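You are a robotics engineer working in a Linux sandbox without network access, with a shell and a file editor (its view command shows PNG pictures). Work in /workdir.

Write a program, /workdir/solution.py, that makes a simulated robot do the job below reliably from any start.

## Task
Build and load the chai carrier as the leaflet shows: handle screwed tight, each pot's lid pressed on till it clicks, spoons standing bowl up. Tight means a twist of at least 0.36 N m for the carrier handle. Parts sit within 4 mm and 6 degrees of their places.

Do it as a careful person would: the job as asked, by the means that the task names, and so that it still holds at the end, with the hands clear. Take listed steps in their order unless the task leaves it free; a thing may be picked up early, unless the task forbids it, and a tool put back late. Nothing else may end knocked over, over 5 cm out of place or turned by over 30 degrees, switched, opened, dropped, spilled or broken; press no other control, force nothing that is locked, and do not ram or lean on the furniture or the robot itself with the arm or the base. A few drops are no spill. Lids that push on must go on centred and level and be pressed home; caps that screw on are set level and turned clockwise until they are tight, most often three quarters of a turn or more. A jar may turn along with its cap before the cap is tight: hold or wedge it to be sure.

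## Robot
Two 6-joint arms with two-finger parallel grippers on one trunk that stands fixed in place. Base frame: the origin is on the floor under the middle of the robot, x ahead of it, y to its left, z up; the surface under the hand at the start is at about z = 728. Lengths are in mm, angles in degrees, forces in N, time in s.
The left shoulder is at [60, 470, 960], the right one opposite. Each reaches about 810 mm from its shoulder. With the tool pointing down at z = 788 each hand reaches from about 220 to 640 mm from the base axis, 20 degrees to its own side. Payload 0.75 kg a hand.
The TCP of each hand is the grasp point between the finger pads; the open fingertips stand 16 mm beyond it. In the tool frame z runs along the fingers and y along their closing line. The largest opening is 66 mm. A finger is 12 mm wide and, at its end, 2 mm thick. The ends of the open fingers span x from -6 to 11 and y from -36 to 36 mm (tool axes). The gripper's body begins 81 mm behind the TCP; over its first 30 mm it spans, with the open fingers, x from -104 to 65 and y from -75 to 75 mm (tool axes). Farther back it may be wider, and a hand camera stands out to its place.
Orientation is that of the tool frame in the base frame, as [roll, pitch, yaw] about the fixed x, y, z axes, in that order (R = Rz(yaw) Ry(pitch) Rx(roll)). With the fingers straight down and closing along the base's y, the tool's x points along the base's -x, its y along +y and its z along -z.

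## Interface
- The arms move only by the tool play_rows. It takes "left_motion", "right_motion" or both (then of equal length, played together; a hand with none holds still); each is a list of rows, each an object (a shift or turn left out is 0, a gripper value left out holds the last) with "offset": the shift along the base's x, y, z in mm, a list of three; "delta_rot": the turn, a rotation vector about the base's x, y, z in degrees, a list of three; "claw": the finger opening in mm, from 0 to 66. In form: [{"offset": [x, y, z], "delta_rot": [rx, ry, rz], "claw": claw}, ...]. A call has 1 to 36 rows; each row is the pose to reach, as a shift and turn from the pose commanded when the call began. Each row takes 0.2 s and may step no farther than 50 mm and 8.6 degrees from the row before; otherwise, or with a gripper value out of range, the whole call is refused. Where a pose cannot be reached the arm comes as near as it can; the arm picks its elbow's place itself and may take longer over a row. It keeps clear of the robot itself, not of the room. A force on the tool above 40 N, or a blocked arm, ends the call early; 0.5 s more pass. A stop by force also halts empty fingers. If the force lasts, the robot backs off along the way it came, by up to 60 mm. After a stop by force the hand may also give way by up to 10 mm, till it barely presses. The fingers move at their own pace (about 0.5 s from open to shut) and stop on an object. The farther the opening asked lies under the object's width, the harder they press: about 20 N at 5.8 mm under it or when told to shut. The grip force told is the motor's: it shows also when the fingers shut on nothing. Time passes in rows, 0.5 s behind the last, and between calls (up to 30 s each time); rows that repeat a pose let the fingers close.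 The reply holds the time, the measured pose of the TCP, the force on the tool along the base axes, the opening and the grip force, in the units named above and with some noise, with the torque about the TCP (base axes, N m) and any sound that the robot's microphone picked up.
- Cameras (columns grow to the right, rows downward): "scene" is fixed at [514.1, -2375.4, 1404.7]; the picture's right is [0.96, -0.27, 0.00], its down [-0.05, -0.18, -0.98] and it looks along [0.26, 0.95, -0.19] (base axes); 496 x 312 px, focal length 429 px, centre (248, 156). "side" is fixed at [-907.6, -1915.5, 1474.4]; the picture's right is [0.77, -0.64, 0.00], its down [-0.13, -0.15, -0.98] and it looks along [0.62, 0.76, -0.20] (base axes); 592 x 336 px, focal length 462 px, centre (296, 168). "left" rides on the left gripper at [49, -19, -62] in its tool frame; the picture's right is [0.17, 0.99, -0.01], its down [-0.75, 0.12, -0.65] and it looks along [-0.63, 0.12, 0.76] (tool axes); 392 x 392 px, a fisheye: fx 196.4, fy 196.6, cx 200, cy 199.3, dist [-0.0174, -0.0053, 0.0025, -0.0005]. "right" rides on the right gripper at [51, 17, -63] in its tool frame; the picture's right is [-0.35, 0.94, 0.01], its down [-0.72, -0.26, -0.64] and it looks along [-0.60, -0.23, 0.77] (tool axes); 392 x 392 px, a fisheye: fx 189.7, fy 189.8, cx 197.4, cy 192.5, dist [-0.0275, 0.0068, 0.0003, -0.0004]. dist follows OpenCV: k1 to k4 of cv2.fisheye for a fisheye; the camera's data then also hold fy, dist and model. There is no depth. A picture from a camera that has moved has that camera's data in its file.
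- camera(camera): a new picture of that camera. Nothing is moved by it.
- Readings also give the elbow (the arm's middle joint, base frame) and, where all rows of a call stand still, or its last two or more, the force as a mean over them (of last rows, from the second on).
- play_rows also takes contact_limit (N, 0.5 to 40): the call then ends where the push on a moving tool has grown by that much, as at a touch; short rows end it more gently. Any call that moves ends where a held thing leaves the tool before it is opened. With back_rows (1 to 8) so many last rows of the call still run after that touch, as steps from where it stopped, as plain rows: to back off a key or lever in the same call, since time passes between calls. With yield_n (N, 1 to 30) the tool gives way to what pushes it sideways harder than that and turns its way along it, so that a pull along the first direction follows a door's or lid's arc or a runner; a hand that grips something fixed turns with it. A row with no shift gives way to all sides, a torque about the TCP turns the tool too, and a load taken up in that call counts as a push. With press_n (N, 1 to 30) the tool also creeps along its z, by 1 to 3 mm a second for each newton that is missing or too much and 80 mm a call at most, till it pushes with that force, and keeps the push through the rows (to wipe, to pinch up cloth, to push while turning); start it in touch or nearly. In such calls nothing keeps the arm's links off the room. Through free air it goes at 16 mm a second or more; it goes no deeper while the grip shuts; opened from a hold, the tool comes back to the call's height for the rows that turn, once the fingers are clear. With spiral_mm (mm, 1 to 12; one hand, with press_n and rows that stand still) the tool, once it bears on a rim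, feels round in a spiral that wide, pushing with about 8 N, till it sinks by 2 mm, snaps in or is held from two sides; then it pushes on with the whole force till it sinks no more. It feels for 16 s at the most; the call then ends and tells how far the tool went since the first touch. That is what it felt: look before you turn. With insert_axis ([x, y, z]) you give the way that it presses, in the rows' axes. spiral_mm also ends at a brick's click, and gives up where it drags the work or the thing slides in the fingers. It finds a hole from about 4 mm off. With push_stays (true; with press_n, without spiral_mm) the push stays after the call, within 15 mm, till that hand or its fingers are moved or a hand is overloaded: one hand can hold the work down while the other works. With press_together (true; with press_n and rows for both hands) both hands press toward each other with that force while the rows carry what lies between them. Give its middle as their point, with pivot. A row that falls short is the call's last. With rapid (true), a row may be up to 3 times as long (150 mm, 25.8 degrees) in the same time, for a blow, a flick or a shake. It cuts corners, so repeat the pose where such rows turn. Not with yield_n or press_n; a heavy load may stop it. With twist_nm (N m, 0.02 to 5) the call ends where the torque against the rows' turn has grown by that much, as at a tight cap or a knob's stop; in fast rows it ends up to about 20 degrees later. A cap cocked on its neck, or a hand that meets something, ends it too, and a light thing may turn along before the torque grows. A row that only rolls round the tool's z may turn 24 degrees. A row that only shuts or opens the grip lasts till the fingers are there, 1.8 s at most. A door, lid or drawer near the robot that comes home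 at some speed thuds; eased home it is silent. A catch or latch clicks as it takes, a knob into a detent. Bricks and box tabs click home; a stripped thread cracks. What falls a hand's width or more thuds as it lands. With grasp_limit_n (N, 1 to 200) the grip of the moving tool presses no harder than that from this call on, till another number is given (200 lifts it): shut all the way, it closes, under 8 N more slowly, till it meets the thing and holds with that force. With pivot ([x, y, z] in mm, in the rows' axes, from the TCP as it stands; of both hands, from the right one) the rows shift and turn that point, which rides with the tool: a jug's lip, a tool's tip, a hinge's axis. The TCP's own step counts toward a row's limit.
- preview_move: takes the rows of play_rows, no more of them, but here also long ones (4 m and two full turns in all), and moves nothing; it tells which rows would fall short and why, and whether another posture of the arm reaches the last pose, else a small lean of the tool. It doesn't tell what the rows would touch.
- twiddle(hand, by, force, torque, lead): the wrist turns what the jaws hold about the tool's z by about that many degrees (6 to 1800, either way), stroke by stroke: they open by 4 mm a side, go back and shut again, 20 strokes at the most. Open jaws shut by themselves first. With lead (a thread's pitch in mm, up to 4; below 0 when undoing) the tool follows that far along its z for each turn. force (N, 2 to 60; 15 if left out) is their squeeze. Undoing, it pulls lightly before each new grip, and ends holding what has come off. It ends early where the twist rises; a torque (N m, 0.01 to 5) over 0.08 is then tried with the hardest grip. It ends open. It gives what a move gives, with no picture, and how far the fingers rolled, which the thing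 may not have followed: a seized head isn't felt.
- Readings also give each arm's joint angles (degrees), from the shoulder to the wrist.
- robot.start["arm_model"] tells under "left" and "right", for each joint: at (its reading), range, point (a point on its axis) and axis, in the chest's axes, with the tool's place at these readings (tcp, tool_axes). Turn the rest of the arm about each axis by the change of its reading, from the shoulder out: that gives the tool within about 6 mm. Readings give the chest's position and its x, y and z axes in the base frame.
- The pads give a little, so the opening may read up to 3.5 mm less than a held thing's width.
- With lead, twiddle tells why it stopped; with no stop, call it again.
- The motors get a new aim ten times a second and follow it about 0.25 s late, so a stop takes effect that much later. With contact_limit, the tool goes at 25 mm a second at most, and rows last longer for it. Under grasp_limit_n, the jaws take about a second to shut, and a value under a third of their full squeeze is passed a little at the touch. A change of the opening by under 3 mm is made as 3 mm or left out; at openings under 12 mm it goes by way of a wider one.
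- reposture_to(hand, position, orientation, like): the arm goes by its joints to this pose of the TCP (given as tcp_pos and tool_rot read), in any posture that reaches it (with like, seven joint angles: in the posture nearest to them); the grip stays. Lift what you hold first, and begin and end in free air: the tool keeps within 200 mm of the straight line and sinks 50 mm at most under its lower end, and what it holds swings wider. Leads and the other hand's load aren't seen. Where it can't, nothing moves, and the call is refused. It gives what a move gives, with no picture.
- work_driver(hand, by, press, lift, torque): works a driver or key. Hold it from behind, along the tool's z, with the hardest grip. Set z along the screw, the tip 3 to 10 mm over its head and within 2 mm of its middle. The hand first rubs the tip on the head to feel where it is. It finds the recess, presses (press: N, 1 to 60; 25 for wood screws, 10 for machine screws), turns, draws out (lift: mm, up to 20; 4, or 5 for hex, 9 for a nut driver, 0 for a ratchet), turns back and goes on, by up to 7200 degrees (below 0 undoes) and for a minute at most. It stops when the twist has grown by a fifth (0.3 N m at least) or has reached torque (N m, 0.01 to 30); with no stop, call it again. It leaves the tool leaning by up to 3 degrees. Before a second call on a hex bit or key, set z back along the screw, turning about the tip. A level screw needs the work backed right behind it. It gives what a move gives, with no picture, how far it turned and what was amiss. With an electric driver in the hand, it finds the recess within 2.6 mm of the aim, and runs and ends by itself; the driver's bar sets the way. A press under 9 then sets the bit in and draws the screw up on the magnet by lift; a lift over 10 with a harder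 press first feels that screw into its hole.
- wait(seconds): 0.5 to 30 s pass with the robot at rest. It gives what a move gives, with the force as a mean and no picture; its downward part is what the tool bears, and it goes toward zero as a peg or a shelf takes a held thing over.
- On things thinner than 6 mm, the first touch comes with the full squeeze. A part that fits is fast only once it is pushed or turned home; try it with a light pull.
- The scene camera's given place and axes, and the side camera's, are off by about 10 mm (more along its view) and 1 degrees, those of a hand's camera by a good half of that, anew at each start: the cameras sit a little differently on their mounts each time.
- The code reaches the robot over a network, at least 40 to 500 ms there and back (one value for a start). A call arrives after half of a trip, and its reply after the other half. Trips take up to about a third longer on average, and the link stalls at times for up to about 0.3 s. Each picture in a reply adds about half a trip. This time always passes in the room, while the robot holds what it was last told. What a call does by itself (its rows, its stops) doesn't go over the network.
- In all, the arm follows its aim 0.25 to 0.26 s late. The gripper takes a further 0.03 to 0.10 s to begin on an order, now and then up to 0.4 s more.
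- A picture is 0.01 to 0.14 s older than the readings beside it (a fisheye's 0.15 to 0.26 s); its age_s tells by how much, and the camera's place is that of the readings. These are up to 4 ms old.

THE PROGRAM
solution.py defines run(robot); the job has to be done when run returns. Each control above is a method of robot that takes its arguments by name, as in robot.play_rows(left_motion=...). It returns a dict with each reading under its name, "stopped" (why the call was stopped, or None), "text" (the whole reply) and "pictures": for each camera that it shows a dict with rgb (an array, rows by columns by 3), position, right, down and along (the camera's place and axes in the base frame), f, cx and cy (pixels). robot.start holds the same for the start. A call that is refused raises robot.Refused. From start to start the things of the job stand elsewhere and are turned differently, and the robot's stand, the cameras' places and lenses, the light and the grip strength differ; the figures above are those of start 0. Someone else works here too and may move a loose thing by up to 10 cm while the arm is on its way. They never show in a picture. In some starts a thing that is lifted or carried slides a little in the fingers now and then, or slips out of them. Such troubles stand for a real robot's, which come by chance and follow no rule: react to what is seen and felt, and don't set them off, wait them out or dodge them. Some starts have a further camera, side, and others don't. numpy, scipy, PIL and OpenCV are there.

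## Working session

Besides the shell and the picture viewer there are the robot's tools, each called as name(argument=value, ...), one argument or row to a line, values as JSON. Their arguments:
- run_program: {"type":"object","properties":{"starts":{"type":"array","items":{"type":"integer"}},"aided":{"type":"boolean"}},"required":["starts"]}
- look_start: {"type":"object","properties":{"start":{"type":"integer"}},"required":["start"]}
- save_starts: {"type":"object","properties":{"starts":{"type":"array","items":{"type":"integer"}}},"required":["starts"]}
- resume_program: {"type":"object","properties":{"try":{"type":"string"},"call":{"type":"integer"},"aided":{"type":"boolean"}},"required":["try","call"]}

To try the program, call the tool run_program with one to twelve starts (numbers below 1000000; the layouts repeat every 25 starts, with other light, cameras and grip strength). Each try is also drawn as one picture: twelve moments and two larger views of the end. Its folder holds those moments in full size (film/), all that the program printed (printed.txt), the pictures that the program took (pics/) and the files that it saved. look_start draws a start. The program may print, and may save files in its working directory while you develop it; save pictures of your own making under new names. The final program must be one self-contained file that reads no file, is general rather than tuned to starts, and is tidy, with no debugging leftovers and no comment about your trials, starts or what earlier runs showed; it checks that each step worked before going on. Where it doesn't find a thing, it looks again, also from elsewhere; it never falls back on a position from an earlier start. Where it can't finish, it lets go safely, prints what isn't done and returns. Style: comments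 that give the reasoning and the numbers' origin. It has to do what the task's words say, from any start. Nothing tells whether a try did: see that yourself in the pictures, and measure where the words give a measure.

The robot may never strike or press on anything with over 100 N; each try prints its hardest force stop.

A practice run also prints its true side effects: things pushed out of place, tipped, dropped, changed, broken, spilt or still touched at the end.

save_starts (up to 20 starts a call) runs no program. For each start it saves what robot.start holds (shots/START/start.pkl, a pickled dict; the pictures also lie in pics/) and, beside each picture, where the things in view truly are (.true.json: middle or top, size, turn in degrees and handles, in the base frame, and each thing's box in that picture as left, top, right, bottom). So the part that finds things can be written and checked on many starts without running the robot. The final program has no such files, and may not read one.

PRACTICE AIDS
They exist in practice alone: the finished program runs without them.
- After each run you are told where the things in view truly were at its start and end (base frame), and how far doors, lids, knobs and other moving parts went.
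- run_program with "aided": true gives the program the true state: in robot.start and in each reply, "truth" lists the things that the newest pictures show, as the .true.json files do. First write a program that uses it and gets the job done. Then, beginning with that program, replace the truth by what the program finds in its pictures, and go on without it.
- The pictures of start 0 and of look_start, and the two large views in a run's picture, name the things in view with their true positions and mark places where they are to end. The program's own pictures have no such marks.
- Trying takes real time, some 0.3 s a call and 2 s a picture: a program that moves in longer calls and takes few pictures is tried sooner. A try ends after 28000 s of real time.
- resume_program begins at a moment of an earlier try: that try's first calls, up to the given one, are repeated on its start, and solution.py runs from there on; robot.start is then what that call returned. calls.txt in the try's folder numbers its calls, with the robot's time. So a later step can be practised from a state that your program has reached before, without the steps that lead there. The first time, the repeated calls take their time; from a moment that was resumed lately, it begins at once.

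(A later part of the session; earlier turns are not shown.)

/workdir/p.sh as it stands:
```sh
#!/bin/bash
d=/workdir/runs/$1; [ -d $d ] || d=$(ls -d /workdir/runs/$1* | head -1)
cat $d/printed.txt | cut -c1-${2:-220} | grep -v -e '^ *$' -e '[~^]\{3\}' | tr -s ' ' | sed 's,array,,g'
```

```bash
cd /workdir && cat src/60_plan.py src/90_run.py
```

```text
# --------------------------------------------------------------------------------------
# Choosing how to hold a thing, so that one grip serves both to take and to place it.
# --------------------------------------------------------------------------------------
class Grips:
    """Tool poses in a thing's axes, each with its cost, the width between the pads, and
    the opening to come with. `ends` are the same grips at the time of placing."""

    def __init__(self, *families):
        self.families, rows = families, []
        for point, azimuths, tilts, short, width, opening, cost, *rolled in families:
            azimuth, tilt, roll = combos(azimuths, tilts, (0, 180))
            # The pads' middle line lies 2.5 mm off the TCP.
            poses = aimed(point, azimuth, tilt, roll + sum(rolled)) @ shift([-2.5, 0, -short])
            rows.append((poses, cost + (tilt / 50)**2, 0 * tilt + width, 0 * tilt + opening))
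        self.poses, self.costs, self.widths, self.openings = map(np.concatenate, zip(*rows))
        self.ends = self


TILTS, FINE_TILTS = np.arange(0, 71, 7), np.arange(0, 43, 2)
GRIPS = {  # where the fingers aim, azimuths, tilts, how far short the TCP stays, width, opening, cost
    # A glass at the limit of the reach is taken with the very tips.
    "glass": Grips((72 * Z, [0], TILTS, 0, 54, 66, 0), (76 * Z, [0], TILTS[7:], 12, 54, 66, 1.5),
                   *[(79 * Z, [0], (56, 60, 64, 68), short, 53, 66, short / 5) for short in (19, 23, 27)]),
    "pot": Grips((60 * Z, [0], TILTS, 2, 49.5, 66, 0)),
    "lid": Grips((24.5 * Z, [0], TILTS, 6.5, 16, 34, 0)),
    "sleeve": Grips((26 * Z, [0], TILTS, 3, 22, 40, 0.15), (28 * Z, [0], (37, 39, 41), 7, 22, 40, 0)),
    # A spoon is held by its stem: its rounded bowl would swivel between the pads. Steep
    # fingers have to pass the bowl's flat faces; slanting ones reach under it from any side.
    "spoon": Grips((77 * Z, [0], np.arange(0, 71, 2.5), 10, 6, 22, 0),
                   (67 * Z, np.arange(15, 180, 15), TILTS[6:], 10, 6, 22, 0.3),
                   (67 * Z, [90], np.arange(42, 127, 7), 14, 6, 22, 1)),
    # The handle by its stem where it balances, by its bar from above, or, as it lies, across its bar.
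    "handle": Grips(*[(z * Z, [90], np.arange(35, 127, 7), 10, 8, 26, cost) for z, cost in ((62, 1), (74, 0.1), (82, 0), (88, 0.1))],
                    (70 * Z, [70, 110], np.arange(42, 127, 14), 11.5, 8, 20, 0.8),
                    (92 * Z, [60, 68, 112, 120], np.arange(56, 99, 7), 11.5, 8, 20, 1.2),
                    (105 * Z, [90], np.arange(76, 127, 14), 10, 8, 26, 1),
                    (BAR_HEIGHT * Z, [0], TILTS[:4], 4, 18.5, 40, 0),
                    *[([x, 0, BAR_HEIGHT], np.arange(48, 133, 7), [76, 90], 9, 17, 31, 1, 90) for x in (24, -24)]),
    # The plate is held by a web between two holes near its middle; farther out it twists free.
    "plate": Grips(([50, 0, -1.5], [0, 180], FINE_TILTS, 6, 28, 50, 1.5),
                   ([0, 40, -1.5], [270], FINE_TILTS, 6, 48, 66, 0), ([0, 40, -1.5], [90], FINE_TILTS, 6, 48, 66, 1)),
    "rest": Grips(*[(at, [90, 270], np.arange(0, 50, 4), 9, 12, 26, abs(at[1]) / 100)
                    for at in box((89, -89), (45, 24, -24, -45), [10])]),
}
# A part that has toppled may also be taken by its middle, to be turned round as it lies.
TOPPLED_GRIPS = {kind: Grips(*GRIPS[kind].families, (z * Z, [0], np.arange(63, 141, 7), short, width, opening, 0))
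                 for kind, z, short, width, opening in (("glass", 48, 2, 50.5, 66), ("pot", 38, 2, 49.5, 66), ("sleeve", 17, 10, 22, 40))}
CAMERA_AT = [50, 0, -62]  # in the tool's axes, about the same for both hands
# A camera that looks straight along a pot cannot tell its lean.
GRIPS["pot"].costs += 1.5 * (norm(apply(GRIPS["pot"].poses, [CAMERA_AT])[:, 0, :2]) < 33)
# It does not see a spoon's tip that lies behind the fingers, whose ends are 28 degrees in from it.
_sight = unit(origin(inv(GRIPS["spoon"].poses)) - CAMERA_AT)
GRIPS["spoon"].costs += 5 * (_sight[:, 0] < -np.sin(np.radians(22)))
# In a grip of under 31 N the plate sags about the closing line, till the fingers jam in its
# holes at a tilt of about 44 degrees. The nearer the grip is to that tilt, the better.
FIRM_GRIP = 31
SAGGING_GRIPS, _sagged = [Grips(([50, 0, -1.5], [180], tilts, 5, 28, 50, 2), ([0, 40, -1.5], [270], tilts, 5, 48, 66, 0))
                          for tilts in (FINE_TILTS, 44 + 0 * FINE_TILTS)]
SAGGING_GRIPS.ends = _sagged
SAGGING_GRIPS.costs += (lean(SAGGING_GRIPS.poses) - lean(_sagged.poses)) / 20
for _grips in (GRIPS["plate"], _sagged):  # a camera that skims the plate tells poorly how it hangs
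    _grips.costs += (50 / np.maximum(apply(_grips.poses, [CAMERA_AT])[:, 0, 2], 20))**2
# Once it is on the base, the plate is only pulled or held still, so any web will do.
WEB_GRIPS = Grips(*[([x, 0, -1.5], [0, 180], TILTS[:8], 6, 28, 50, 0) for x in (50, 128, -50, -128)],
                  *[([0, y, -1.5], [90, 270], TILTS[:8], 6, 48, 66, 0) for y in (40, -40)],
                  *[(at, [0, 180], TILTS[:8], 6, 8.5, 30, 1.5) for at in box((50, 128, -50, -128), (70, -70), [-1.5])],
                  *[(at, [90, 270], TILTS[:8], 6, 8.5, 30, 2) for at in box((158, -158), (40, -40), [-1.5])])
# In the carrier, only a spoon's bowl stands out over the glasses. Edge on, it is narrower.
BOWL_GRIPS = Grips(*[(z * Z, azimuths, TILTS, short, 7, opening, cost) for z, short, cost in ((104, 9, 0), (109, 12, 2))
                     for azimuths, opening in ((np.r_[0:360:10], 34), (np.r_[-30:31:10, 150:211:10], 24))])
# The turns about its own z under which a thing is the same to take, and the same once placed.
ANY_TURN, HALF_TURN = turn(2, np.arange(0, 360, 10)), turn(2, np.array([0, 180]))
ROUND = ("glass", "pot", "lid", "sleeve")
BACK = 48.0  # the hand comes and goes along its fingers from this far off
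# How far a thing is lifted to come free, or lowered to go home: the depth of its seat and more.
STROKE = {"glass": 52, "pot": 52, "lid": 25, "sleeve": 66, "spoon": 48, "handle": 30, "plate": 36, "rest": 30}


def rate(room, arm, thing, grips, places, obstacles):
    """The cost of every grip (last axis) on a thing at each of several poses; infinite
    where the hand cannot get there, or cannot come and go freely."""
    stroke = STROKE[thing.kind] * (grips is not BOWL_GRIPS)
    reserve = min(room.reserve, 0) if arm.held is thing else room.reserve
    poses = places[:, None] @ grips.poses
    stops = np.array([poses, poses @ shift(-BACK / 2 * Z), poses @ shift(-BACK * Z),
                      *[shift(stroke * part * Z) @ poses for part in (1 / 3, 2 / 3, 1)]])
    q, far = backward(arm.shoulder, stops)
    # Room to the limits for later corrections, roughly in millimetres at the fingers.
    spare = np.minimum(q - arm.zeros - JOINT_LOW, JOINT_HIGH + arm.zeros - q) * [4, 4, 2, 0.6, 0.6, 0.6]
    spare = np.minimum(spare.min(-1), WRIST_REACH - far).min(0)
    body = hand_pieces(arm)
    ok = (spare > max(reserve, 0)) & (np.abs(q - q[0]).max((0, -1)) < 35) & (clearance(grips.poses, body, thing.shape.spheres) > reserve)
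    gap = np.full(ok.shape, reserve - 2.0)
    gap[ok] = clearance(stops[:, ok].reshape(-1, 4, 4), body, obstacles, room.table).reshape(len(stops), -1).min(0) - 4
    floor = room.table - 30 * (thing.kind == "rest")  # on its low bars, the tips are meant to come that near
    for opening in np.unique(grips.openings):
        some = (gap > reserve - 2) & (grips.openings == opening)
        closing = zip(finger_pieces(opening), finger_pieces(grips.widths[grips.openings == opening].min()))
        fingers = clearance(stops[:, some].reshape(-1, 4, 4), list(map(np.vstack, closing)), obstacles, floor)
        gap[some] = np.minimum(gap[some], fingers.reshape(len(stops), -1).min(0))
    cost = 1.5 * np.exp(-gap / 5) + np.exp(-np.abs(spare) / 8) + (q[0, ..., 3] / 110)**2 + (q[0, ..., 5] / 300)**2
    cost += 0.7 * np.exp(-np.abs(WRIST_REACH - far[0]) / 20)  # a stretched arm is less steady
    if thing.kind == "rest":  # it comes down some millimetres off, and has to be taken again from there
        around = clearance(places, thing.shape.pieces, obstacles)[:, None]
        cost += 4 * np.exp(-around / 8) + 3 * np.exp(-gap / 8)
    if thing.kind == "handle":  # the plate has to show under its foot, and the picture ends 59 degrees out
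        sight = unit(origin(inv(grips.poses @ arm.mount) @ shift(-25 * Z)))
        cost += np.clip((np.degrees(np.arccos(sight[:, 2])) - 59) / 8, 0, 1.5)
        socket = apply(inv(grips.poses), ring(9 * Z, 13, 12)[:, :3]).reshape(-1, 3)  # nor may the fingers hide that
        hidden = behind(map(faces_of, finger_pieces(9, FINGER_SEEN)), socket, origin(arm.mount), 0)
        cost += hidden.reshape(-1, 12).mean(1)**3
    for pose in room.failed:  # what has gone wrong once is tried another way
        cost += np.exp(-norm(origin(poses) - origin(pose)) / 60 - norm(norm(poses[..., :3, :3] - pose[:3, :3])) / 0.6)
    return np.where(gap > reserve - 2, cost, np.inf)


def free_spots(room, thing, obstacles, least_gap=10, way=0):
    """Poses in which a thing can be put down for a while, apart from everything else. Only
    the ground between the parts as first seen is known to be bare table."""
    if thing.stands_in_hole:  # it is just turned where it stands
        return thing.pose @ ANY_TURN[1:18:2]
    pose, _, period = RESTS[thing.kind][way]
    pose = shift(-apply(pose, thing.shape.middle) * [1, 1, 0]) @ pose
    axes = shift(room.centre) @ turn(2, bearing(axis_of(room.one("base").pose, 0)))
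    x, y, yaw = combos(range(-400, 480, 16), range(-96, 330, 16), np.arange(0, period or 1, period / 12 or 1))
    poses = axes @ shift(np.c_[x, y, 0 * x]) @ turn(2, yaw) @ pose
    beyond = (apply(poses, thing.shape.corners)[..., :2] @ room.ground[:, :2].T).max(1) + room.ground[:, 2]
    gap = np.minimum(clearance(poses, thing.shape.pieces, obstacles), 20 - beyond.max(1))
    spacing = np.clip(np.sqrt(np.sum(gap > least_gap)), 8, 40) * (2 if period == 360 else 1)  # a few hundred at most
    found = []
    while gap.max() > least_gap:
        best = gap.argmax()
        found.append(poses[best])
        gap[(yaw == yaw[best]) & (np.hypot(x - x[best], y - y[best]) < spacing)] = 0
    if thing.kind == "sleeve" and not way:  # small enough to stand between the holes of the ring plate
        found += list(room.one("plate").pose @ shift(box([0], (29, -29), [0])))
    return np.reshape(found, (-1, 4, 4))


class Plan:
    """The cheapest way for one of the arms to take a thing to one of the targets. Where no
    single grip serves well, it leads to a spot where another grip or arm can take over.
    `later` are the obstacles at the time of placing, if they differ from those now."""
    EXTRA_MOVE = 2.5

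    def __init__(self, room, thing, targets, arms=None, later=None, relay=False, grips=None):
        arms, grips = arms or room.arms, grips or (TOPPLED_GRIPS if thing.toppled else GRIPS)[thing.kind]
        alike = ANY_TURN if thing.kind in ROUND else HALF_TURN
        if thing.seat is not None or thing.kind == "rest":  # these are not to be turned end for end unasked
            alike = alike[:1]
        now = room.obstacles([thing])

        def costs(places, grips=grips, obstacles=now):  # by place, then by arm and grip
            rates = [rate(room, arm, thing, grips, places.reshape(-1, 4, 4), obstacles) + grips.costs / 2 for arm in arms]
            return np.hstack(rates).reshape(*places.shape[:-2], -1)

        self.thing, self.arm, self.cost = thing, arms[0], np.inf
        if not len(targets):
            return
        taking, placing = costs(thing.pose @ alike), costs(targets, grips.ends, now if later is None else later)
        self.cost, self.final = (taking.min(0) + placing.min(0)).min(), True
        if relay and self.cost > 2 * self.EXTRA_MOVE and taking.min() < np.inf:
            spots = np.vstack([free_spots(room, thing, now, way=way) for way in range(1 + thing.toppled)])
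            spots = spots[:, None] @ alike[::2 if thing.kind in ROUND else 1]
            if len(spots):
                passing = np.array([costs(spot) for spot in spots])
                best = passing.min(1)
                onward = (best + placing.min(0)).min(1) + self.EXTRA_MOVE
                onward = np.minimum(onward, ((best[:, None] + best).min(2) + onward).min(1) + self.EXTRA_MOVE)
                total = (best + taking.min(0)).min(1) + onward
                if total.min() < self.cost:
                    self.cost, self.final = total.min(), False
                    targets, placing = spots[total.argmin()], passing[total.argmin()]
        choice = (taking.min(0) + placing.min(0)).argmin()
        side, i = divmod(choice, len(grips.poses))
        turned = alike[taking[:, choice].argmin()]
        self.grip, self.target = turned @ grips.poses[i], targets[placing[:, choice].argmin()] @ inv(turned)
        self.end_grip = turned @ grips.ends.poses[i]
        self.arm, self.width, self.opening = arms[side], grips.widths[i], grips.openings[i]


# --------------------------------------------------------------------------------------
# Running the steps, and recovering from trouble.
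# --------------------------------------------------------------------------------------
def set_aside(room, arm):
    """Put what is held back where it came from, or else on any free spot."""
    thing = arm.held
    turns = ANY_TURN if thing.kind in ROUND else HALF_TURN
    spots = arm.taken_from[None]
    if thing.kind not in ("plate", "spoon"):  # these two go nowhere but on their rest or block
        spots = spots[clearance(spots, thing.shape.pieces, room.obstacles()) > 0]
        spots = np.vstack([spots, free_spots(room, thing, room.obstacles())])
    put_down(room, arm, best_place(room, arm, (spots[:, None] @ turns).reshape(-1, 4, 4)))


def set_down_anyhow(room, arm):
    """The last resort: go over the spot that the thing came from, if there is a way, and lower
    it till it rests on whatever is below, or as far as the arm can."""
    arm.guess_command()
    arm.fix_command()
    hands = np.array([arm.taken_from @ inv(arm.in_hand), arm.taken_at])  # as it stood, or as it was taken
    q, ok = arm.solve(shift(np.outer((0, 30, 70, 120, 200), Z)) @ hands[:, None])
    for goal in [goal for goal in q[:, 1:][ok[:, 1:] & ok[:, :1]] if room.route(arm, goal) is not None][:1]:
        with contextlib.suppress(Trouble):
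            room.travel(arm, goal)
    if arm.held:
        lowest = apply(arm.pose @ arm.in_hand, arm.held.shape.corners)[:, 2].min()
        with contextlib.suppress(Trouble):
            lower(arm, shift((room.table - lowest) * Z) @ arm.pose)
    release(arm)


def clear_hands(room):
    """Let go of everything without dropping it, and take the hands away."""
    for arm in sorted(room.arms, key=lambda arm: bool(arm.held and arm.held.seat is None)):
        for unload in (set_aside, set_aside, set_down_anyhow, set_down_anyhow):
            try:
                if arm.held and arm.held.seat is None:
                    unload(room, arm)
                elif not room.is_parked(arm):
                    release(arm)
                room.park(arm)
                break
            except Exception as trouble:
                note('CLEARING', repr(trouble), '>'.join(f.name for f in traceback.extract_tb(trouble.__traceback__)[1:]))  #DEV
                print(f"While clearing the {arm.side} hand: {trouble}.")
                room.failed.append(arm.pose)


TRIES = 5


def attempt(robot, room, what, step, *args):
    """Do a step; after trouble, let go, see how things stand now, and try again."""
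    for tries in range(TRIES):
        try:
            if tries and room.ground is not None:
                look_again(room, everywhere=tries > 1)
            step(room, *args)
            checkpoint(room)  #DEV
            room.failed, room.reserve = [], RESERVE
            return True
        except Exception as trouble:  # also a refused call, or a fit that breaks down on some picture
            print(f"Trouble with {what}: {trouble}.")
            note('TROUBLE', type(trouble).__name__, 'at', '>'.join(f.name for f in traceback.extract_tb(trouble.__traceback__)[1:]))  #DEV
            room.failed += [arm.pose for arm in room.arms if not room.is_parked(arm)]
            clear_hands(room)
    return False


def run(robot):
    room = Room(robot)
    steps = [("the parts found", prepare)] + STEPS
    room, steps = resume(robot, room, steps)  #DEV
    while steps and (attempt(robot, room, *steps[0]) or steps[0][1] is clear_way):  # that one can wait
        steps.pop(0)
    steps += [step for step in LAST_STEPS if "rest" in room.homes and not attempt(robot, room, *step)]
    clear_hands(room)
    print("Not done: " + "; ".join(step[0] for step in steps) + "." if steps else "The carrier is built and loaded.")
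```

```bash
cd /workdir && ./p.sh 068_start234 | cut -c1-220 | head -90
```

```text
[47/20] calibration misfit [0.7 1.7 3.4 2.7 1.6 1.2 2.7 1.5 2.8 3.3 1.2 1.1 1.5 1.4 1.5 1.4 1.8 1.6 1. 2.1]
[84/38] spoon [-22. -0. 6.] 1.03 0.77
[84/38] spoon [22. -0. 6.] 0.7 0.53
[84/38] missing ['spoon'] []
[118/54] spoon [22. -0. 6.] 0.9 0.55
[118/54] spoon [ 9.1 24.4 6.6] 1.32 0.89
[118/54] missing [] []
[118/54] CHECKPOINT 0 clock 244.4
[118/54] PLAN sleeve right True 1.55 37.01 36.67 [ 2.1 5.8 32.1] [547.1 -28.6 725.4]
[122/55] seen sleeve 1.94 [ 0.2 -0.1 -0.1 -0. 0. -0. ]
[125/55] at [-0.2 -0.6 -0.4 0.1 0. -0. ]
[126/55] width 20.7 [ 0.2 -0.5 0.1 -0. 0.1 -0. ]
[128/56] hold sleeve 0.78 36 [ 0.1 -0.2 0.1 0. 0. -0. ] 20.7
[131/57] hold sleeve 0.91 34 [-0.8 0.1 -0.3 -0. 0. -0. ] 20.3
[131/57] carrier 0.8 137 [-3.6 -1. -3. -0. -0. -0.1]
[136/57] over [-1. -0.6 2.2]
[137/57] enter 1.0 [1.6 2.2 1.9] [-12.6 -9.9 9.3]
[138/57] enter 1.8 [ -1.9 -3.1 -11.5] [15.2 10.7 -5.2]
[141/57] down True [1.2 0.8 3.2] [(([-1.1, 0.9]), 5.0, 1)]
[144/58] carrier 0.8 210 [ 0.2 0.8 -0.3 0.2 0. 0. ]
[144/58] INSPECT sleeve 1.51 1.63 0.54 [-0.4 1.5 -1.7] 2.96 [(([-0.1, 1. ]), 5.0, 0)]
[144/58] CHECKPOINT 1 clock 291.3
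[152/59] carrier 0.86 328 [ 1.8 0.5 -1.7 -0.4 -0.2 -0.2]
[160/61] carrier 0.91 447 [-2.1 -0.5 0.2 -0.5 0. 0.2]
[160/61] correction True [-2.1 -0.5 1.8 0. 0. 0.2]
[160/61] PLAN plate right True 2.83 2.0 2.0 [ -0. -42.7 3.4] [547. -25.3 761.9]
[163/62] seen plate 1.92 [-0.1 -0. 0.7 -0. 0.1 -0. ]
[165/62] at [-0.1 0.8 0.5 -0.3 0. -0. ]
[166/62] width 45.6 [ 0.7 0.1 1. -0.1 0.1 0.2]
[168/63] hold plate 0.92 115 [ 0.9 0.1 -0.1 0.2 -0.2 0.1] 45.6
[170/64] hold plate 0.92 114 [ 0. 0. 0. 0. -0.1 -0. ] 45.6
[172/65] hold plate 0.9 114 [ 0. -0. -0. -0. 0. -0.] 45.6
[174/66] hold plate 0.93 130 [ 1.4 -0.2 -1.9 0.9 -11.5 0.2] 45.6
[176/67] hold plate 0.95 130 [-0. 0.1 -0. 0. -0. -0. ] 45.6
[180/68] carrier 0.9 328 [-0.2 -0.1 -1.7 -0.4 -0.2 -0. ]
[181/68] watched [-0.2 -0.1 -0. 0. 0. -0. ] [([550.0, -27.0, 750.0], -94.0, 0)]
Trouble with the ring plate on the base: the plate cannot be placed as it is held.
[181/68] TROUBLE Trouble at fit_plate>best_place
[181/68] CLEARING Trouble('the plate cannot be placed as it is held') set_aside>best_place
While clearing the right hand: the plate cannot be placed as it is held.
[181/68] CLEARING Trouble('the plate cannot be placed as it is held') set_aside>best_place
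While clearing the right hand: the plate cannot be placed as it is held.
[192/69] carrier 0.89 275 [-0.7 0.4 -2.4 -0.3 0.3 0.2]
[199/72] looked again []
[206/73] carrier 0.89 282 [-0.2 0.3 -2.3 -0.3 0.4 0. ]
[214/75] carrier 0.87 494 [ 1.7 -0.6 0.1 -0.4 -0.3 -0.5]
[214/75] correction True [ 1.7 -0.6 2.4 0. 0. -0.5]
[214/75] PLAN plate left True 3.15 0.74 0.0 [ 0. 42.5 3.5] [547.4 -24.4 759.7]
[218/76] seen plate 1.88 [ 0. 0.3 -0. -0.1 0. -0. ]
[220/76] at [-0.5 -0.6 0.4 -0.1 0.1 0.2]
[221/76] width 45.6 [-0.7 -1.4 0.8 0.1 0.1 0.2]
[223/77] hold plate 0.94 125 [-0.4 -0. 0.1 0.3 -0. 0.2] 45.6
[225/78] hold plate 0.93 125 [ 0. -0. 0. 0. 0. 0.] 45.6
[227/79] hold plate 0.96 125 [-0. -0. 0. 0. 0. -0.] 45.6
[229/80] hold plate 0.93 141 [ 1.5 -0.1 -1.9 0.2 -11.5 -0.1] 45.6
[231/81] hold plate 0.93 141 [ 0.1 -0.1 -0.1 0. -0.1 0. ] 45.6
[235/82] carrier 0.89 307 [ 0.2 0. -2.9 -0.3 0.2 -0.1]
[236/82] watched [ 0.2 0. -0.6 0. 0. -0.1] [([550.0, -27.0, 750.0], -94.0, 0)]
Trouble with the ring plate on the base: the plate cannot be placed as it is held.
[236/82] TROUBLE Trouble at fit_plate>best_place
[236/82] CLEARING Trouble('the plate cannot be placed as it is held') set_aside>best_place
While clearing the left hand: the plate cannot be placed as it is held.
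[236/82] CLEARING Trouble('the plate cannot be placed as it is held') set_aside>best_place
While clearing the left hand: the plate cannot be placed as it is held.
[246/83] carrier 0.91 277 [-1.9 0.6 -2.3 -0.3 0.3 0.4]
[291/104] looked again []
[297/105] carrier 0.86 326 [ 3.4 -0.1 -1.9 -0.3 -0.1 -0.4]
[304/107] carrier 0.92 453 [-2.3 -0.6 0.2 -0.5 0. 0.2]
[304/107] correction True [-2.3 -0.6 2.2 0. 0. 0.2]
[304/107] PLAN plate right True 4.13 4.58 4.0 [ -0. -42.8 3.3] [547.8 -24. 759.9]
[307/108] seen plate 1.92 [-0.4 -0.1 0.6 -0.1 0.1 0. ]
[310/108] at [-0.2 0.6 -0.7 -0.2 0.1 -0.1]
[311/108] width 47.2 [ 0.2 -0.3 -0.4 -0.1 0.1 -0.1]
[313/109] hold plate 0.93 138 [ 2.2 0.1 -1.8 0.3 -10.5 0. ] 47.2
[315/110] hold plate 0.97 185 [ 1.4 0. -1.3 0.2 -10.3 -0. ] 47.2
[317/111] hold plate 0.91 228 [ 1.4 -0. -1.4 0.1 -11.1 0. ] 47.2
[318/111] robot says {'stopped': 'stopped in row 5 (right hand): the held thing left the tool; the commanded pose is now the measured one', 'stopped in row 5 (right hand)': 'the held thing left the tool; the commanded
Trouble with the ring plate on the base: the plate has slipped out of the fingers.
[318/111] TROUBLE Trouble at fit_plate>lift_plate>move>_devfollow>follow>play
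[325/112] carrier 0.88 313 [-0.5 0.6 -2.1 -0.4 0.3 0.1]
[372/133] looked again []
[378/134] carrier 0.92 327 [ 2.4 -0.3 -1.4 -0.4 -0.2 -0.5]
[386/136] carrier 0.92 452 [-1.9 -0.4 0.5 -0.5 0. 0.3]
[386/136] correction True [-1.9 -0.4 1.9 0. 0. 0.3]
[386/136] PLAN plate right True 4.33 0.06 0.0 [ 0. 42.5 3.5] [547.7 -24.5 760.1]
[391/137] seen plate 1.98 [ 0.2 0.1 0.5 0.1 -0. -0. ]
[393/137] at [ 0.7 -0.6 0.5 -0.1 0.2 0.3]
[394/137] width 45.6 [-0.4 0.6 0.9 -0.1 0.2 0.1]
[396/138] hold plate 0.94 110 [-0.8 -0. -0.5 -0. -0.1 -0.1] 45.6
[398/139] hold plate 0.94 110 [ 0. -0. -0. 0. -0. 0.] 45.6
```

```bash
cd /workdir && for d in runs/064_* runs/067_* runs/068_* runs/052_*; do r=$(basename $d); echo "== $r"; ./p.sh $r | sed -n '/CHECKPOINT 1 /,/CHECKPOINT 2 /p' | grep -E "correction|PLAN plate|width|hold plate|Trouble" | sed -E 's/^\[[0-9/]+\] //' | awk '{ if ($1=="hold") {printf " h(%s)", $(NF-2)} else if ($1=="PLAN") {printf " PLAN %s tilt %s", $3, $6} else if ($1=="width") {printf " w %s", $2} else if ($1=="correction") {printf "\n sag %s", $2} else printf " [%s]", $0 }' | cut -c1-200; echo; done 2>&1 | grep -v '^$' | paste -sd' ' | sed 's/== /\n/g' | cut -c1-260
```

```text
064_start212  sag True PLAN right tilt 0.0 w 45.3 h(-0.5) h(-0.) h(-0.) h(0.) h(-10.8) h(-10.9) h(0.) h(-0.1) h(0.) h(-0.) h(-0.) h(-0.) 
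064_start213  sag True PLAN right tilt 28.0 w 47.4 h(-5.2) h(0.) h(-12.9) h(0.) h(-0.2) h(-0.) h(-0.2) h(0.) 
064_start214 
064_start215  sag True PLAN right tilt 20.0 w 47.0 h(-11.5) h(-10.8) h(0.) h(-0.) h(-0.) h(-0.) h(0.) 
064_start216  sag True PLAN left tilt 24.0 w 47.1 h(-0.) h(-9.5) h(0.) h(0.) h(-0.) h(0.) h(-0.) 
064_start217  sag True PLAN left tilt 12.0 w 45.4 h(-12.4) h(-0.) h(0.) h(-0.) h(0.) h(-0.) h(-0.) 
064_start218  sag True PLAN left tilt 10.0 w 47.0 h(-10.1) h(0.) h(-9.8) h(-0.) h(-0.2) h(-0.) h(0.) h(-0.) 
064_start219  sag True PLAN left tilt 20.0 w 45.2 h(-12.8) h(0.) h(0.) h(-0.) h(-0.) h(-0.) h(-0.) 
064_start220  sag True PLAN right tilt 18.0 w 47.0 h(0.) h(0.) h(-11.) h(0.) h(0.) h(-0.) h(0.) h(0.) 
064_start221  sag True PLAN left tilt 16.0 w 47.1 h(-11.7) h(-11.3) h(0.) h(-4.2) h(-0.) h(-0.) h(-0.) 
064_start893  sag True PLAN left tilt 14.0 w 45.4 h(-0.) h(-0.) h(-0.) h(-0.) h(0.) h(-9.8) h(-0.) h(0.) h(0.) h(0.) h(0.) 
064_start914  sag True PLAN left tilt 22.0 w 47.0 h(-11.3) h(-0.) h(0.) h(-0.) h(-0.) h(-0.) h(0.) 
067_start214  sag True PLAN right tilt 14.0 w 46.9 [Trouble with the ring plate on the base: the plate has slipped out of the fingers.] [TROUBLE Trouble at fit_plate>lift_plate>move>_devfollow>follow>play]  sag True PLAN right tilt 0.06 w 47.1 h(0.) h(-10.5) h
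067_start221  sag True PLAN left tilt 16.0 w 47.1 h(-11.4) h(0.) h(0.) h(0.) h(0.) h(-0.) h(-0.) 
067_start222  sag True PLAN right tilt 24.0 w 47.0 h(-12.3) h(0.) h(0.) h(-0.) h(0.) h(0.) h(0.) 
067_start223  sag True PLAN right tilt 16.0 w 47.0 h(0.) h(-0.) h(-3.1) h(-0.) h(0.) h(-0.) h(0.) 
067_start224  sag True PLAN right tilt 10.0 w 47.2 h(-10.6) h(-0.) h(-0.) h(0.) h(0.) h(-0.1) h(0.) h(-0.) h(0.) 
067_start225  sag True PLAN left tilt 2.0 w 47.2 h(-0.) h(-11.6) h(-12.6) h(-0.) h(0.) h(-0.) h(-0.) h(-0.) 
067_start226  sag True PLAN right tilt 16.0 w 47.1 h(-0.3) h(-11.6) h(-11.7) h(0.) h(-0.) h(-0.1) h(-0.) h(-0.) h(0.) 
067_start228  sag True PLAN left tilt 10.0 w 45.2 h(-8.9) h(-0.) h(-0.) h(-0.) h(0.) h(-0.) h(-0.) h(-0.) h(-0.) 
067_start229  sag True PLAN right tilt 10.0 w 47.1 h(-0.4) h(-0.) h(-8.6) h(0.) h(-8.7) h(0.) h(-0.) h(-0.) h(-0.) h(-0.) h(-0.) h(0.) h(0.) h(-0.) 
067_start230  sag True PLAN right tilt 18.0 w 47.0 h(-10.6) h(0.) h(0.) h(0.) h(-0.) h(-3.7) h(0.) h(-0.) h(3.3) h(0.) 
067_start55  sag True PLAN right tilt 34.0 w 47.1 h(-0.) h(0.) h(-0.) h(-0.) h(0.) 
067_start80  sag True PLAN right tilt 34.0 w 47.1 h(-6.) h(-0.4) h(-0.1) h(0.) h(0.) h(-0.) 
068_start229  sag True PLAN right tilt 10.0 w 47.1 h(0.) h(0.) h(-0.) h(-15.4) h(0.) h(-0.) h(0.) h(0.) h(0.) 
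068_start231  sag True PLAN left tilt 0.0 w 45.2 h(0.1) h(-0.) h(-0.) h(-11.8) h(-13.4) h(-4.4) h(-0.) h(-0.) h(0.) h(0.) 
068_start232  sag True PLAN right tilt 18.0 w 47.0 h(-0.) h(0.) h(-12.3) h(-0.) h(-0.) h(-0.) h(0.) h(0.) h(-0.) h(-0.) 
068_start233  sag True PLAN right tilt 8.0 w 45.2 h(-10.9) h(-11.6) h(-7.7) h(-0.) h(-0.) h(-0.) h(0.) h(0.) 
068_start234  sag True PLAN right tilt 2.0 w 45.6 h(-0.2) h(-0.) h(0.) h(-11.5) h(-0.) [Trouble with the ring plate on the base: the plate cannot be placed as it is held.] [TROUBLE Trouble at fit_plate>best_place]  sag True PLAN left tilt 0.74 w 45.6 h(-0.) h(
068_start235  sag True PLAN left tilt 18.0 w 47.4 h(-11.7) h(-0.) h(0.) h(-0.3) h(-0.) h(-0.) h(-0.) 
068_start236  sag True PLAN left tilt 16.0 w 47.1 h(-12.5) h(-11.2) h(-3.3) h(-0.) h(0.) h(0.) h(-0.) 
068_start237  sag True PLAN right tilt 0.0 w 45.4 h(-0.3) h(-0.) h(0.) h(-0.) h(0.) h(-11.1) h(-0.) h(-0.) h(-0.) h(0.) h(4.1) h(0.) h(-0.) 
068_start238  sag True PLAN left tilt 18.0 w 47.1 h(-11.8) h(-11.3) h(-0.) h(-0.1) h(-0.) h(-0.) h(-0.) 
068_start239  sag True PLAN left tilt 22.0 w 47.1 h(-13.5) h(0.) h(0.) [Trouble with the ring plate on the base: no free way for the left arm.] [TROUBLE Trouble at fit_plate>sink_plate>travel] [CLEARING Trouble('t  sag True PLAN left tilt 9.93 w 47.1 h(-13.1) 
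068_start240  sag True PLAN left tilt 0.0 w 45.1 h(-0.1) h(-0.) h(-0.) h(-12.4) h(-11.6) h(-0.) h(-0.) h(-0.) h(-0.) h(-0.) h(0.6) 
068_start80  sag True PLAN right tilt 34.0 w 47.1 h(-9.1) h(0.) h(-0.) h(0.) h(0.) h(0.) h(-0.) 
052_start200  sag True PLAN left tilt 2.0 w 45.4 h(-0.) h(-0.4) h(-12.3) h(-10.8) h(-12.1) h(-0.) h(0.) h(-0.) h(0.) h(0.) 
052_start201  sag True PLAN right tilt 14.0 w 47.2 h(-13.7) h(-0.) h(0.) h(-0.) h(-0.) h(0.) h(0.) 
052_start202  sag True PLAN right tilt 34.0 w 47.3 h(-0.) h(0.) h(-0.) h(-0.) h(-0.) h(-0.) 
052_start203  sag True PLAN left tilt 10.0 w 47.2 h(-11.7) h(0.) h(0.) h(0.) h(-0.) h(0.) h(0.) h(-0.) 
052_start204  sag True PLAN right tilt 10.0 w 47.0 h(-11.2) h(0.) h(-0.) h(-0.) h(0.) h(-0.) h(-0.) h(-0.) h(0.) 
052_start205  sag True PLAN right tilt 18.0 w 47.2 h(-8.8) h(-0.) h(-0.) h(0.) h(-0.2) h(0.) h(-0.) h(0.) 
052_start206  sag True PLAN left tilt 0.0 w 45.1 h(-0.) h(-0.) h(0.) h(-13.3) h(-0.) h(0.) h(-0.) h(3.6) h(4.7) h(2.6) [Trouble with the ring plate on the base: the plate cannot be placed as it is held.] [TROUBLE   sag True PLAN right tilt 2.01 w 47.0 h(-0.3) 
052_start209  sag True PLAN right tilt 2.0 w 47.3 h(-0.) h(-0.) h(-0.) h(0.) h(0.) h(0.) h(-0.) h(-0.) h(0.) 
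052_start210  sag True PLAN left tilt 18.0 w 47.0 h(0.) h(-0.) h(-0.) h(0.) h(0.) h(-0.) h(0.) 
052_start211  sag True PLAN left tilt 16.0 w 47.2 h(0.) h(-10.8) h(-0.) h(0.) h(0.) h(-0.2) h(0.) h(-0.) h(0.) 
052_start223  sag True PLAN right tilt 16.0 w 45.4 h(-10.3) h(-10.7) h(0.) h(-0.) h(0.) h(-0.) h(-0.1) 
052_start248  sag True PLAN right tilt 16.0 w 47.1 h(-0.) h(-10.4) h(0.) h(-0.) h(-0.) h(0.) h(-0.) h(10.9) h(-0.) h(-0.) h(-0.) h(0.)
```

```bash
cd /workdir && cat src/20_arm.py | sed -n 1,219p
```

```text
# --------------------------------------------------------------------------------------
# The arms.
# --------------------------------------------------------------------------------------
# Link sizes, read off robot.start["arm_model"]: the upper arm is cranked by 60 in 300.
UPPER_ARM = np.array([60.0, 0.0, 300.0])
FOREARM, HAND = 300.0, 199.7
# The wrist reaches 606 from the shoulder; stopping short keeps the elbow clearly bent.
WRIST_REACH = 598.0
# The model's joint ranges, less a margin where the job can spare it. The wrist always stays
# bent one way, since it has to whirl round to pass through straight.
JOINT_LOW = np.array([-150.0, -60.0, 25.0, -168.0, 9.0, -168.0])
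JOINT_HIGH = np.array([150.0, 70.0, 165.0, 168.0, 122.0, 168.0])
JOINT_STIFFNESS = np.array([95, 145, 230, 70, 110, 27])  # N m per radian, from pushes on the table
WIDE_OPEN = 66.0


class Trouble(Exception):
    """A step did not work out; the message says what was seen or felt."""


def forward(shoulder, q):
    """Tool pose for joint angles (..., 6)."""
    q = np.moveaxis(np.asarray(q), -1, 0)
    return (shoulder @ turn(2, q[0]) @ turn(1, q[1]) @ shift(UPPER_ARM) @ turn(1, q[2])
            @ shift(FOREARM * Z) @ turn(2, q[3]) @ turn(1, q[4]) @ turn(2, q[5])
            @ shift(HAND * Z))


def backward(shoulder, pose):
    """Joint angles for tool poses, elbow up, and the wrist's distance from the shoulder."""
    pose = inv(shoulder) @ pose
    wrist = origin(pose) - HAND * axis_of(pose)
    far, upper = norm(wrist), norm(UPPER_ARM)
    crank = np.arctan2(UPPER_ARM[0], UPPER_ARM[2])
    bend = np.arccos(np.clip((far**2 - upper**2 - FOREARM**2) / (2 * upper * FOREARM), -1, 1))
    rise = np.arctan2(FOREARM * np.sin(bend), upper + FOREARM * np.cos(bend))
    q0 = bearing(wrist)
    q1 = np.degrees(np.arctan2(norm(wrist[..., :2]), wrist[..., 2]) - rise - crank)
    q2 = np.degrees(bend + crank)
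    m = turn(1, -q1 - q2) @ turn(2, -q0) @ pose
    q5 = np.degrees(np.arctan2(m[..., 2, 1], -m[..., 2, 0]))
    return np.stack([q0, q1, q2, bearing(axis_of(m)), lean(m), q5], -1), far


def trails(q):
    """Reading minus command of each joint after it has moved down its scale (first row) or
    up it (second row). Measured in free air; the shoulder's share grows as it leans out."""
    out = np.sin(np.radians(q[1]))
    sag = np.array([0, 0.92 + out, 0.42, 0, 0, 0])
    friction = np.array([0.15, 0.92 + 0.52 * out, 0.38, 0.2, 0.26, 0.15])
    return np.array([sag + friction, sag - friction])


class Arm:
    """One arm: turns true poses into rows, and readings into true poses."""

    def __init__(self, robot, side):
        self.robot, self.side, self.partner = robot, side, None
        self.sign = 1 if side == "left" else -1
        start = robot.start
        self.nominal = shift(np.add(start["arm_model"][side]["point"][1], start["chest position"]))
        # What calibration corrects: the shoulder's place, the joints' zeros, the camera.
        self.shoulder, self.zeros = self.nominal, np.zeros(6)
        self.heard = ""  # the sounds during this arm's moves
        self.read(start)
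        self.told_mount = inv(self.reading) @ told_pose(start["pictures"][side])
        self.mount, self.mount_firmness = self.told_mount, np.eye(6)
        self.extra_trail = np.zeros((2, 6))
        self.guess_command()
        self.lens_radius = self.grey = None
        self.held = self.in_hand = self.held_width = None  # the thing in the fingers, its pose and width there
        self.taken_from = self.taken_at = None  # its pose and the hand's when it was taken

    def read(self, reply):
        self.reply = reply
        self.heard += reply.get("heard") or ""
        self.reading = shift(reply[self.side + "_tcp_pos"])
        self.reading[:3, :3] = Rotation.from_euler(
            "xyz", reply[self.side + "_tool_rot"], degrees=True).as_matrix()
        self.width = reply[self.side + "_gripper_width"]
        # The told joint angles come in tenths of a degree, a millimetre at the hand.
        self.q = backward(self.nominal, self.reading)[0]

    def true_pose(self, q):
        return forward(self.shoulder, q + self.zeros)

    @property
    def pose(self):
        return self.true_pose(self.q)

    def solve(self, pose, reach=WRIST_REACH):
        """Motor angles for true poses, and whether each is within reach."""
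        q, far = backward(self.shoulder, pose)
        q = q - self.zeros
        return q, (far < reach) & np.all((q > JOINT_LOW) & (q < JOINT_HIGH), -1)

    def outward(self, point):
        return bearing(point - origin(self.shoulder))

    def play(self, commands, claw=None, **options):
        """Send commanded poses as rows. Tells why the robot stopped early, if it did."""
        poses = [self.command]
        for pose in commands:  # split what exceeds a row's 50 mm or 8.6 degrees
            last, step = poses[-1], untwist(inv(poses[-1]) @ pose)
            parts = int(max(norm(step[:3]) / 48, norm(step[3:]) / 8.2)) + 1
            poses += [between(last, pose, (i + 1) / parts) for i in range(parts)]
        for first in range(1, len(poses), 20):  # 20 rows turn less than half a turn
            chunk, rows = poses[first:first + 20], []
            for pose in chunk:
                rows.append({"offset": (origin(pose) - origin(self.command)).tolist(),
                             "delta_rot": untwist(pose @ inv(self.command))[3:].tolist()})
                if claw is not None:
                    rows[-1]["claw"] = float(np.clip(claw, 0, WIDE_OPEN))
            self.read(self.robot.play_rows(**{self.side + "_motion": rows}, **options))
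            self.command = chunk[-1]
            short = [text for key, text in self.reply.items() if "out of reach" in key]
            for arm in (self, self.partner) if self.reply["stopped"] or short else ():
                arm.guess_command()
            if self.held and self.width < 0.55 * self.held_width:
                raise Trouble(f"the {self.let_go().name} has slipped out of the fingers")
            if self.reply["stopped"] or short:
                return self.reply["stopped"] or short[0]
        return None

    def let_go(self):
        """Count the held thing as standing on its own from now on."""
        thing, self.held = self.held, None
        thing.pose = self.pose @ self.in_hand
        return thing

    def guess_command(self):
        """Rows count from the commanded pose, which is not told. At the start and after a
        stop of either arm it lies about where the arm stands, less its sag."""
        self.command = forward(self.nominal, self.q - trails(self.q).mean(0))
        self.command_known = False
        self.sense = np.zeros(6)  # the way each joint moved last
        self.effort = 0.0

    def fix_command(self):
        """Make the commanded pose known again by naming it outright."""
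        if self.command_known:
            return
        angles = Rotation.from_matrix(self.command[:3, :3]).as_euler("xyz", degrees=True)
        try:
            self.read(self.robot.reposture_to(
                hand=self.side, position=origin(self.command).tolist(), orientation=angles.tolist(),
                like=list(self.reply[self.side + "_joint angles"])))
        except self.robot.Refused:
            return
        self.command_known = not self.reply["stopped"]

    def aim(self):
        return backward(self.nominal, self.command)[0]

    def follow(self, path, effort=0.0, **options):
        """Go along motor angles, each joint aimed ahead by what it is going to trail, and
        by `effort` more. A joint that need not move keeps its aim; nor is it turned back
        through its whole friction for a trifle."""
        self.fix_command()
        at, aim, aims = self.q.copy(), self.aim() - self.effort, []
        for q in path:
            moves = np.abs(q - at + 0.03 * self.sense) > 0.07
            self.sense[moves] = np.sign(q - at)[moves]
            at[moves] = q[moves]
            aim = np.where(moves, at - np.choose(self.sense > 0, trails(q) + self.extra_trail), aim)
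            aims.append(aim + effort)
        self.effort = effort
        # One more row at the end: the arm follows a quarter of a second late.
        return self.play(forward(self.nominal, aims + aims[-1:]), **options)

    def straight(self, goal, start=None, step=25.0, reach=WRIST_REACH):
        """Motor angles along a straight line to a pose, or None where that leaves the reach."""
        path = [self.q if start is None else start]
        begin = self.true_pose(path[0])
        way = untwist(inv(begin) @ goal)
        count = int(max(norm(way[:3]) / step, norm(way[3:]) / min(step / 2, 6))) + 1
        for i in range(count):
            q, ok = self.solve(begin @ twist(way * (i + 1) / count), reach)
            if not ok or np.abs(q - path[-1]).max() > 30:
                return None
            path.append(q)
        return path[1:]

    def move(self, goal, step=25.0, **options):
        """Straight to a pose, `step` mm to a row. It may take a little more reach than was planned."""
        path = self.straight(goal, step=step, reach=WRIST_REACH + 4)
        if path is None:
            raise Trouble(f"the {self.side} arm cannot reach {origin(goal).round()}")
        return self.follow(path, **options)

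    def settle(self, goal, within=0.7, tries=5):
        """In free air: repeat a move till the readings say that the hand is there. The
        motors' aims come in steps, so each try lands anew within about 0.6 mm."""
        wanted = self.solve(goal)[0]
        for _ in range(tries):
            miss, asked = origin(self.pose) - origin(goal), wanted - self.q
            if norm(miss[:2]) < within and abs(miss[2]) < within + 1:
                break
            self.move(goal, step=12.0)
            # Friction differs from place to place: allow for most of what was missed here.
            learnt = 0.5 * np.clip(self.q - wanted, -0.4, 0.4) * np.array([asked < -0.1, asked > 0.1])
            self.extra_trail = np.clip(self.extra_trail + learnt, -0.7, 0.7)

    def grip(self, opening, **options):
        self.play([self.command] * 2, claw=opening, **options)
        return self.width

    def strength(self):
        """How hard the empty fingers can squeeze."""
        opening = self.width
        self.grip(0, grasp_limit_n=200)
        force = self.reply[self.side + "_grip_force"]
        self.grip(opening)
        return force

    def look(self):
        return View(self, self.robot.camera(camera=self.side)["pictures"][self.side])
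```

```bash
cd /workdir/tools && cat off.py | head -60; cat par.sh; cat ../exp/r.py ../exp/full.py
```

```text
import glob,sys,types,time,os
from common import *
np.set_printoptions(precision=2,suppress=True,linewidth=220)
for f in sorted(glob.glob('/workdir/src/[0-9]*.py')): exec(compile(open(f).read(),f,'exec'))
class FakeRobot:
    def __init__(s,d): s.start=d
def over(view,outs=(),k=3,crop=None,mask=False,gamma=1):
    im=np.uint8((np.asarray(view.rgb)/255.)**gamma*255)
    if mask is not False:
        m=view.clear if mask is True else mask
        im=im.copy();im[(cv2.dilate(m,np.ones((3,3)))-m)>0]=(0,0,255)
    im=cv2.resize(im,None,fx=k,fy=k,interpolation=cv2.INTER_CUBIC)
    for o,col in zip(outs,[(0,255,0),(255,0,255),(0,255,255),(255,255,0)]*20):
        for u in view.project(np.asarray(o)[:,:3]): cv2.circle(im,tuple(np.int32(((u+.5)*k-.5)*8)),8,col,-1,cv2.LINE_AA,3)
    if crop is not None:
        c=np.int32(view.project(np.asarray(crop[0],float))*k);h=int(crop[1]*k);im=np.pad(im,((h,h),(h,h),(0,0)));c=np.clip(c,0,392*k).astype(int);im=im[c[1]:c[1]+2*h,c[0]:c[0]+2*h]
    return im[::-1,::-1]
exec(compile(open('/workdir/src/dev.py').read(),'/workdir/src/dev.py','exec'))
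np.set_printoptions(precision=2,suppress=True,linewidth=220)
def rd(run,name):
    r=load(glob.glob(f'/workdir/runs/{run}')[0]+f'/{name}.pkl')
    if name=='views':
        for v in r:
            if v.rgb.ndim<3: v.rgb=cv2.imdecode(v.rgb,-1);v.clear=cv2.imdecode(v.clear,-1)
    return r
def pin(view,at,half,n=400,outs=(),gamma=1,up=Z):
    "virtual pinhole picture looking at a point, +-half mm wide there"
    at=np.asarray(at,float);d=unit(at-view.eye);r=unit(np.cross(d,up));dn=np.cross(d,r)
    u,v=np.meshgrid(*[np.linspace(-half,half,n)]*2)
    px=view.project(at+u[...,None]*r+v[...,None]*dn)
    im=cv2.remap(view.rgb,np.float32(px),None,cv2.INTER_CUBIC);im=np.uint8((im/255.)**gamma*255)
    for o,col in zip(outs,[(0,255,0),(255,0,255),(0,255,255),(255,255,0)]*20):
        P=np.asarray(o)[:,:3]-view.eye;P=P/(P@d)[:,None]*norm(at-view.eye)
        for a,b in zip(P@r,P@dn): cv2.circle(im,(int((a/half+1)/2*(n-1)*8),int((b/half+1)/2*(n-1)*8)),8,col,-1,cv2.LINE_AA,3)
    return im
def wire(piece,n=8):
    h=ConvexHull(piece);E=set()
    for s,nb,eq in zip(h.simplices,h.neighbors,h.equations):
        for k in range(3):
            if eq[:3]@h.equations[nb[k]][:3]<.999: E.add(tuple(sorted(np.delete(s,k))))
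    return np.vstack([np.linspace(piece[a],piece[b],n) for a,b in E])
def surveys(pat='0[01][923]_start*'):
    return sorted([d.split('/')[-2] for d in glob.glob(f'/workdir/runs/{pat}/ck_sur.pkl')],key=lambda d:int(d.split('start')[1]))
def sur(d):
    V=rd(d,'views');_,(room,plate,G)=rd(d,'ck_sur');DEV['truth']=V[-1].truth;return V,room,plate,G
def get(run,k):
    _,room=rd(run,f'ck_{k}')
    for t in room.things: t.shape=SHAPES[t.kind]
    return room
#!/bin/bash
export OMP_NUM_THREADS=1 OPENBLAS_NUM_THREADS=1
(python3 "$1" 0 "${@:2}" > /tmp/a.txt 2>/tmp/ea.txt & python3 "$1" 1 "${@:2}" > /tmp/b.txt 2>/tmp/eb.txt; wait); cat /tmp/a.txt /tmp/b.txt | sed 's/np.float..//g' | sort -s -n -k1,1; cat /tmp/ea.txt /tmp/eb.txt | grep -v '[~^]\{3\}' | tail -7
RESUME=('052_start206',12);DEV['last']=13
_res=resume
def resume(robot,room,steps):
    room,steps=_res(robot,room,steps)
    for a in room.arms: a.read(robot.start);a.guess_command()
    room.in_work=room.one('green pot');room.in_work.pose=shift([*true('green fennel')[0]['centre'][:2],room.table])@shift([20,20,0]);clear_hands(room);look_again(room,False)
    return room,steps
```

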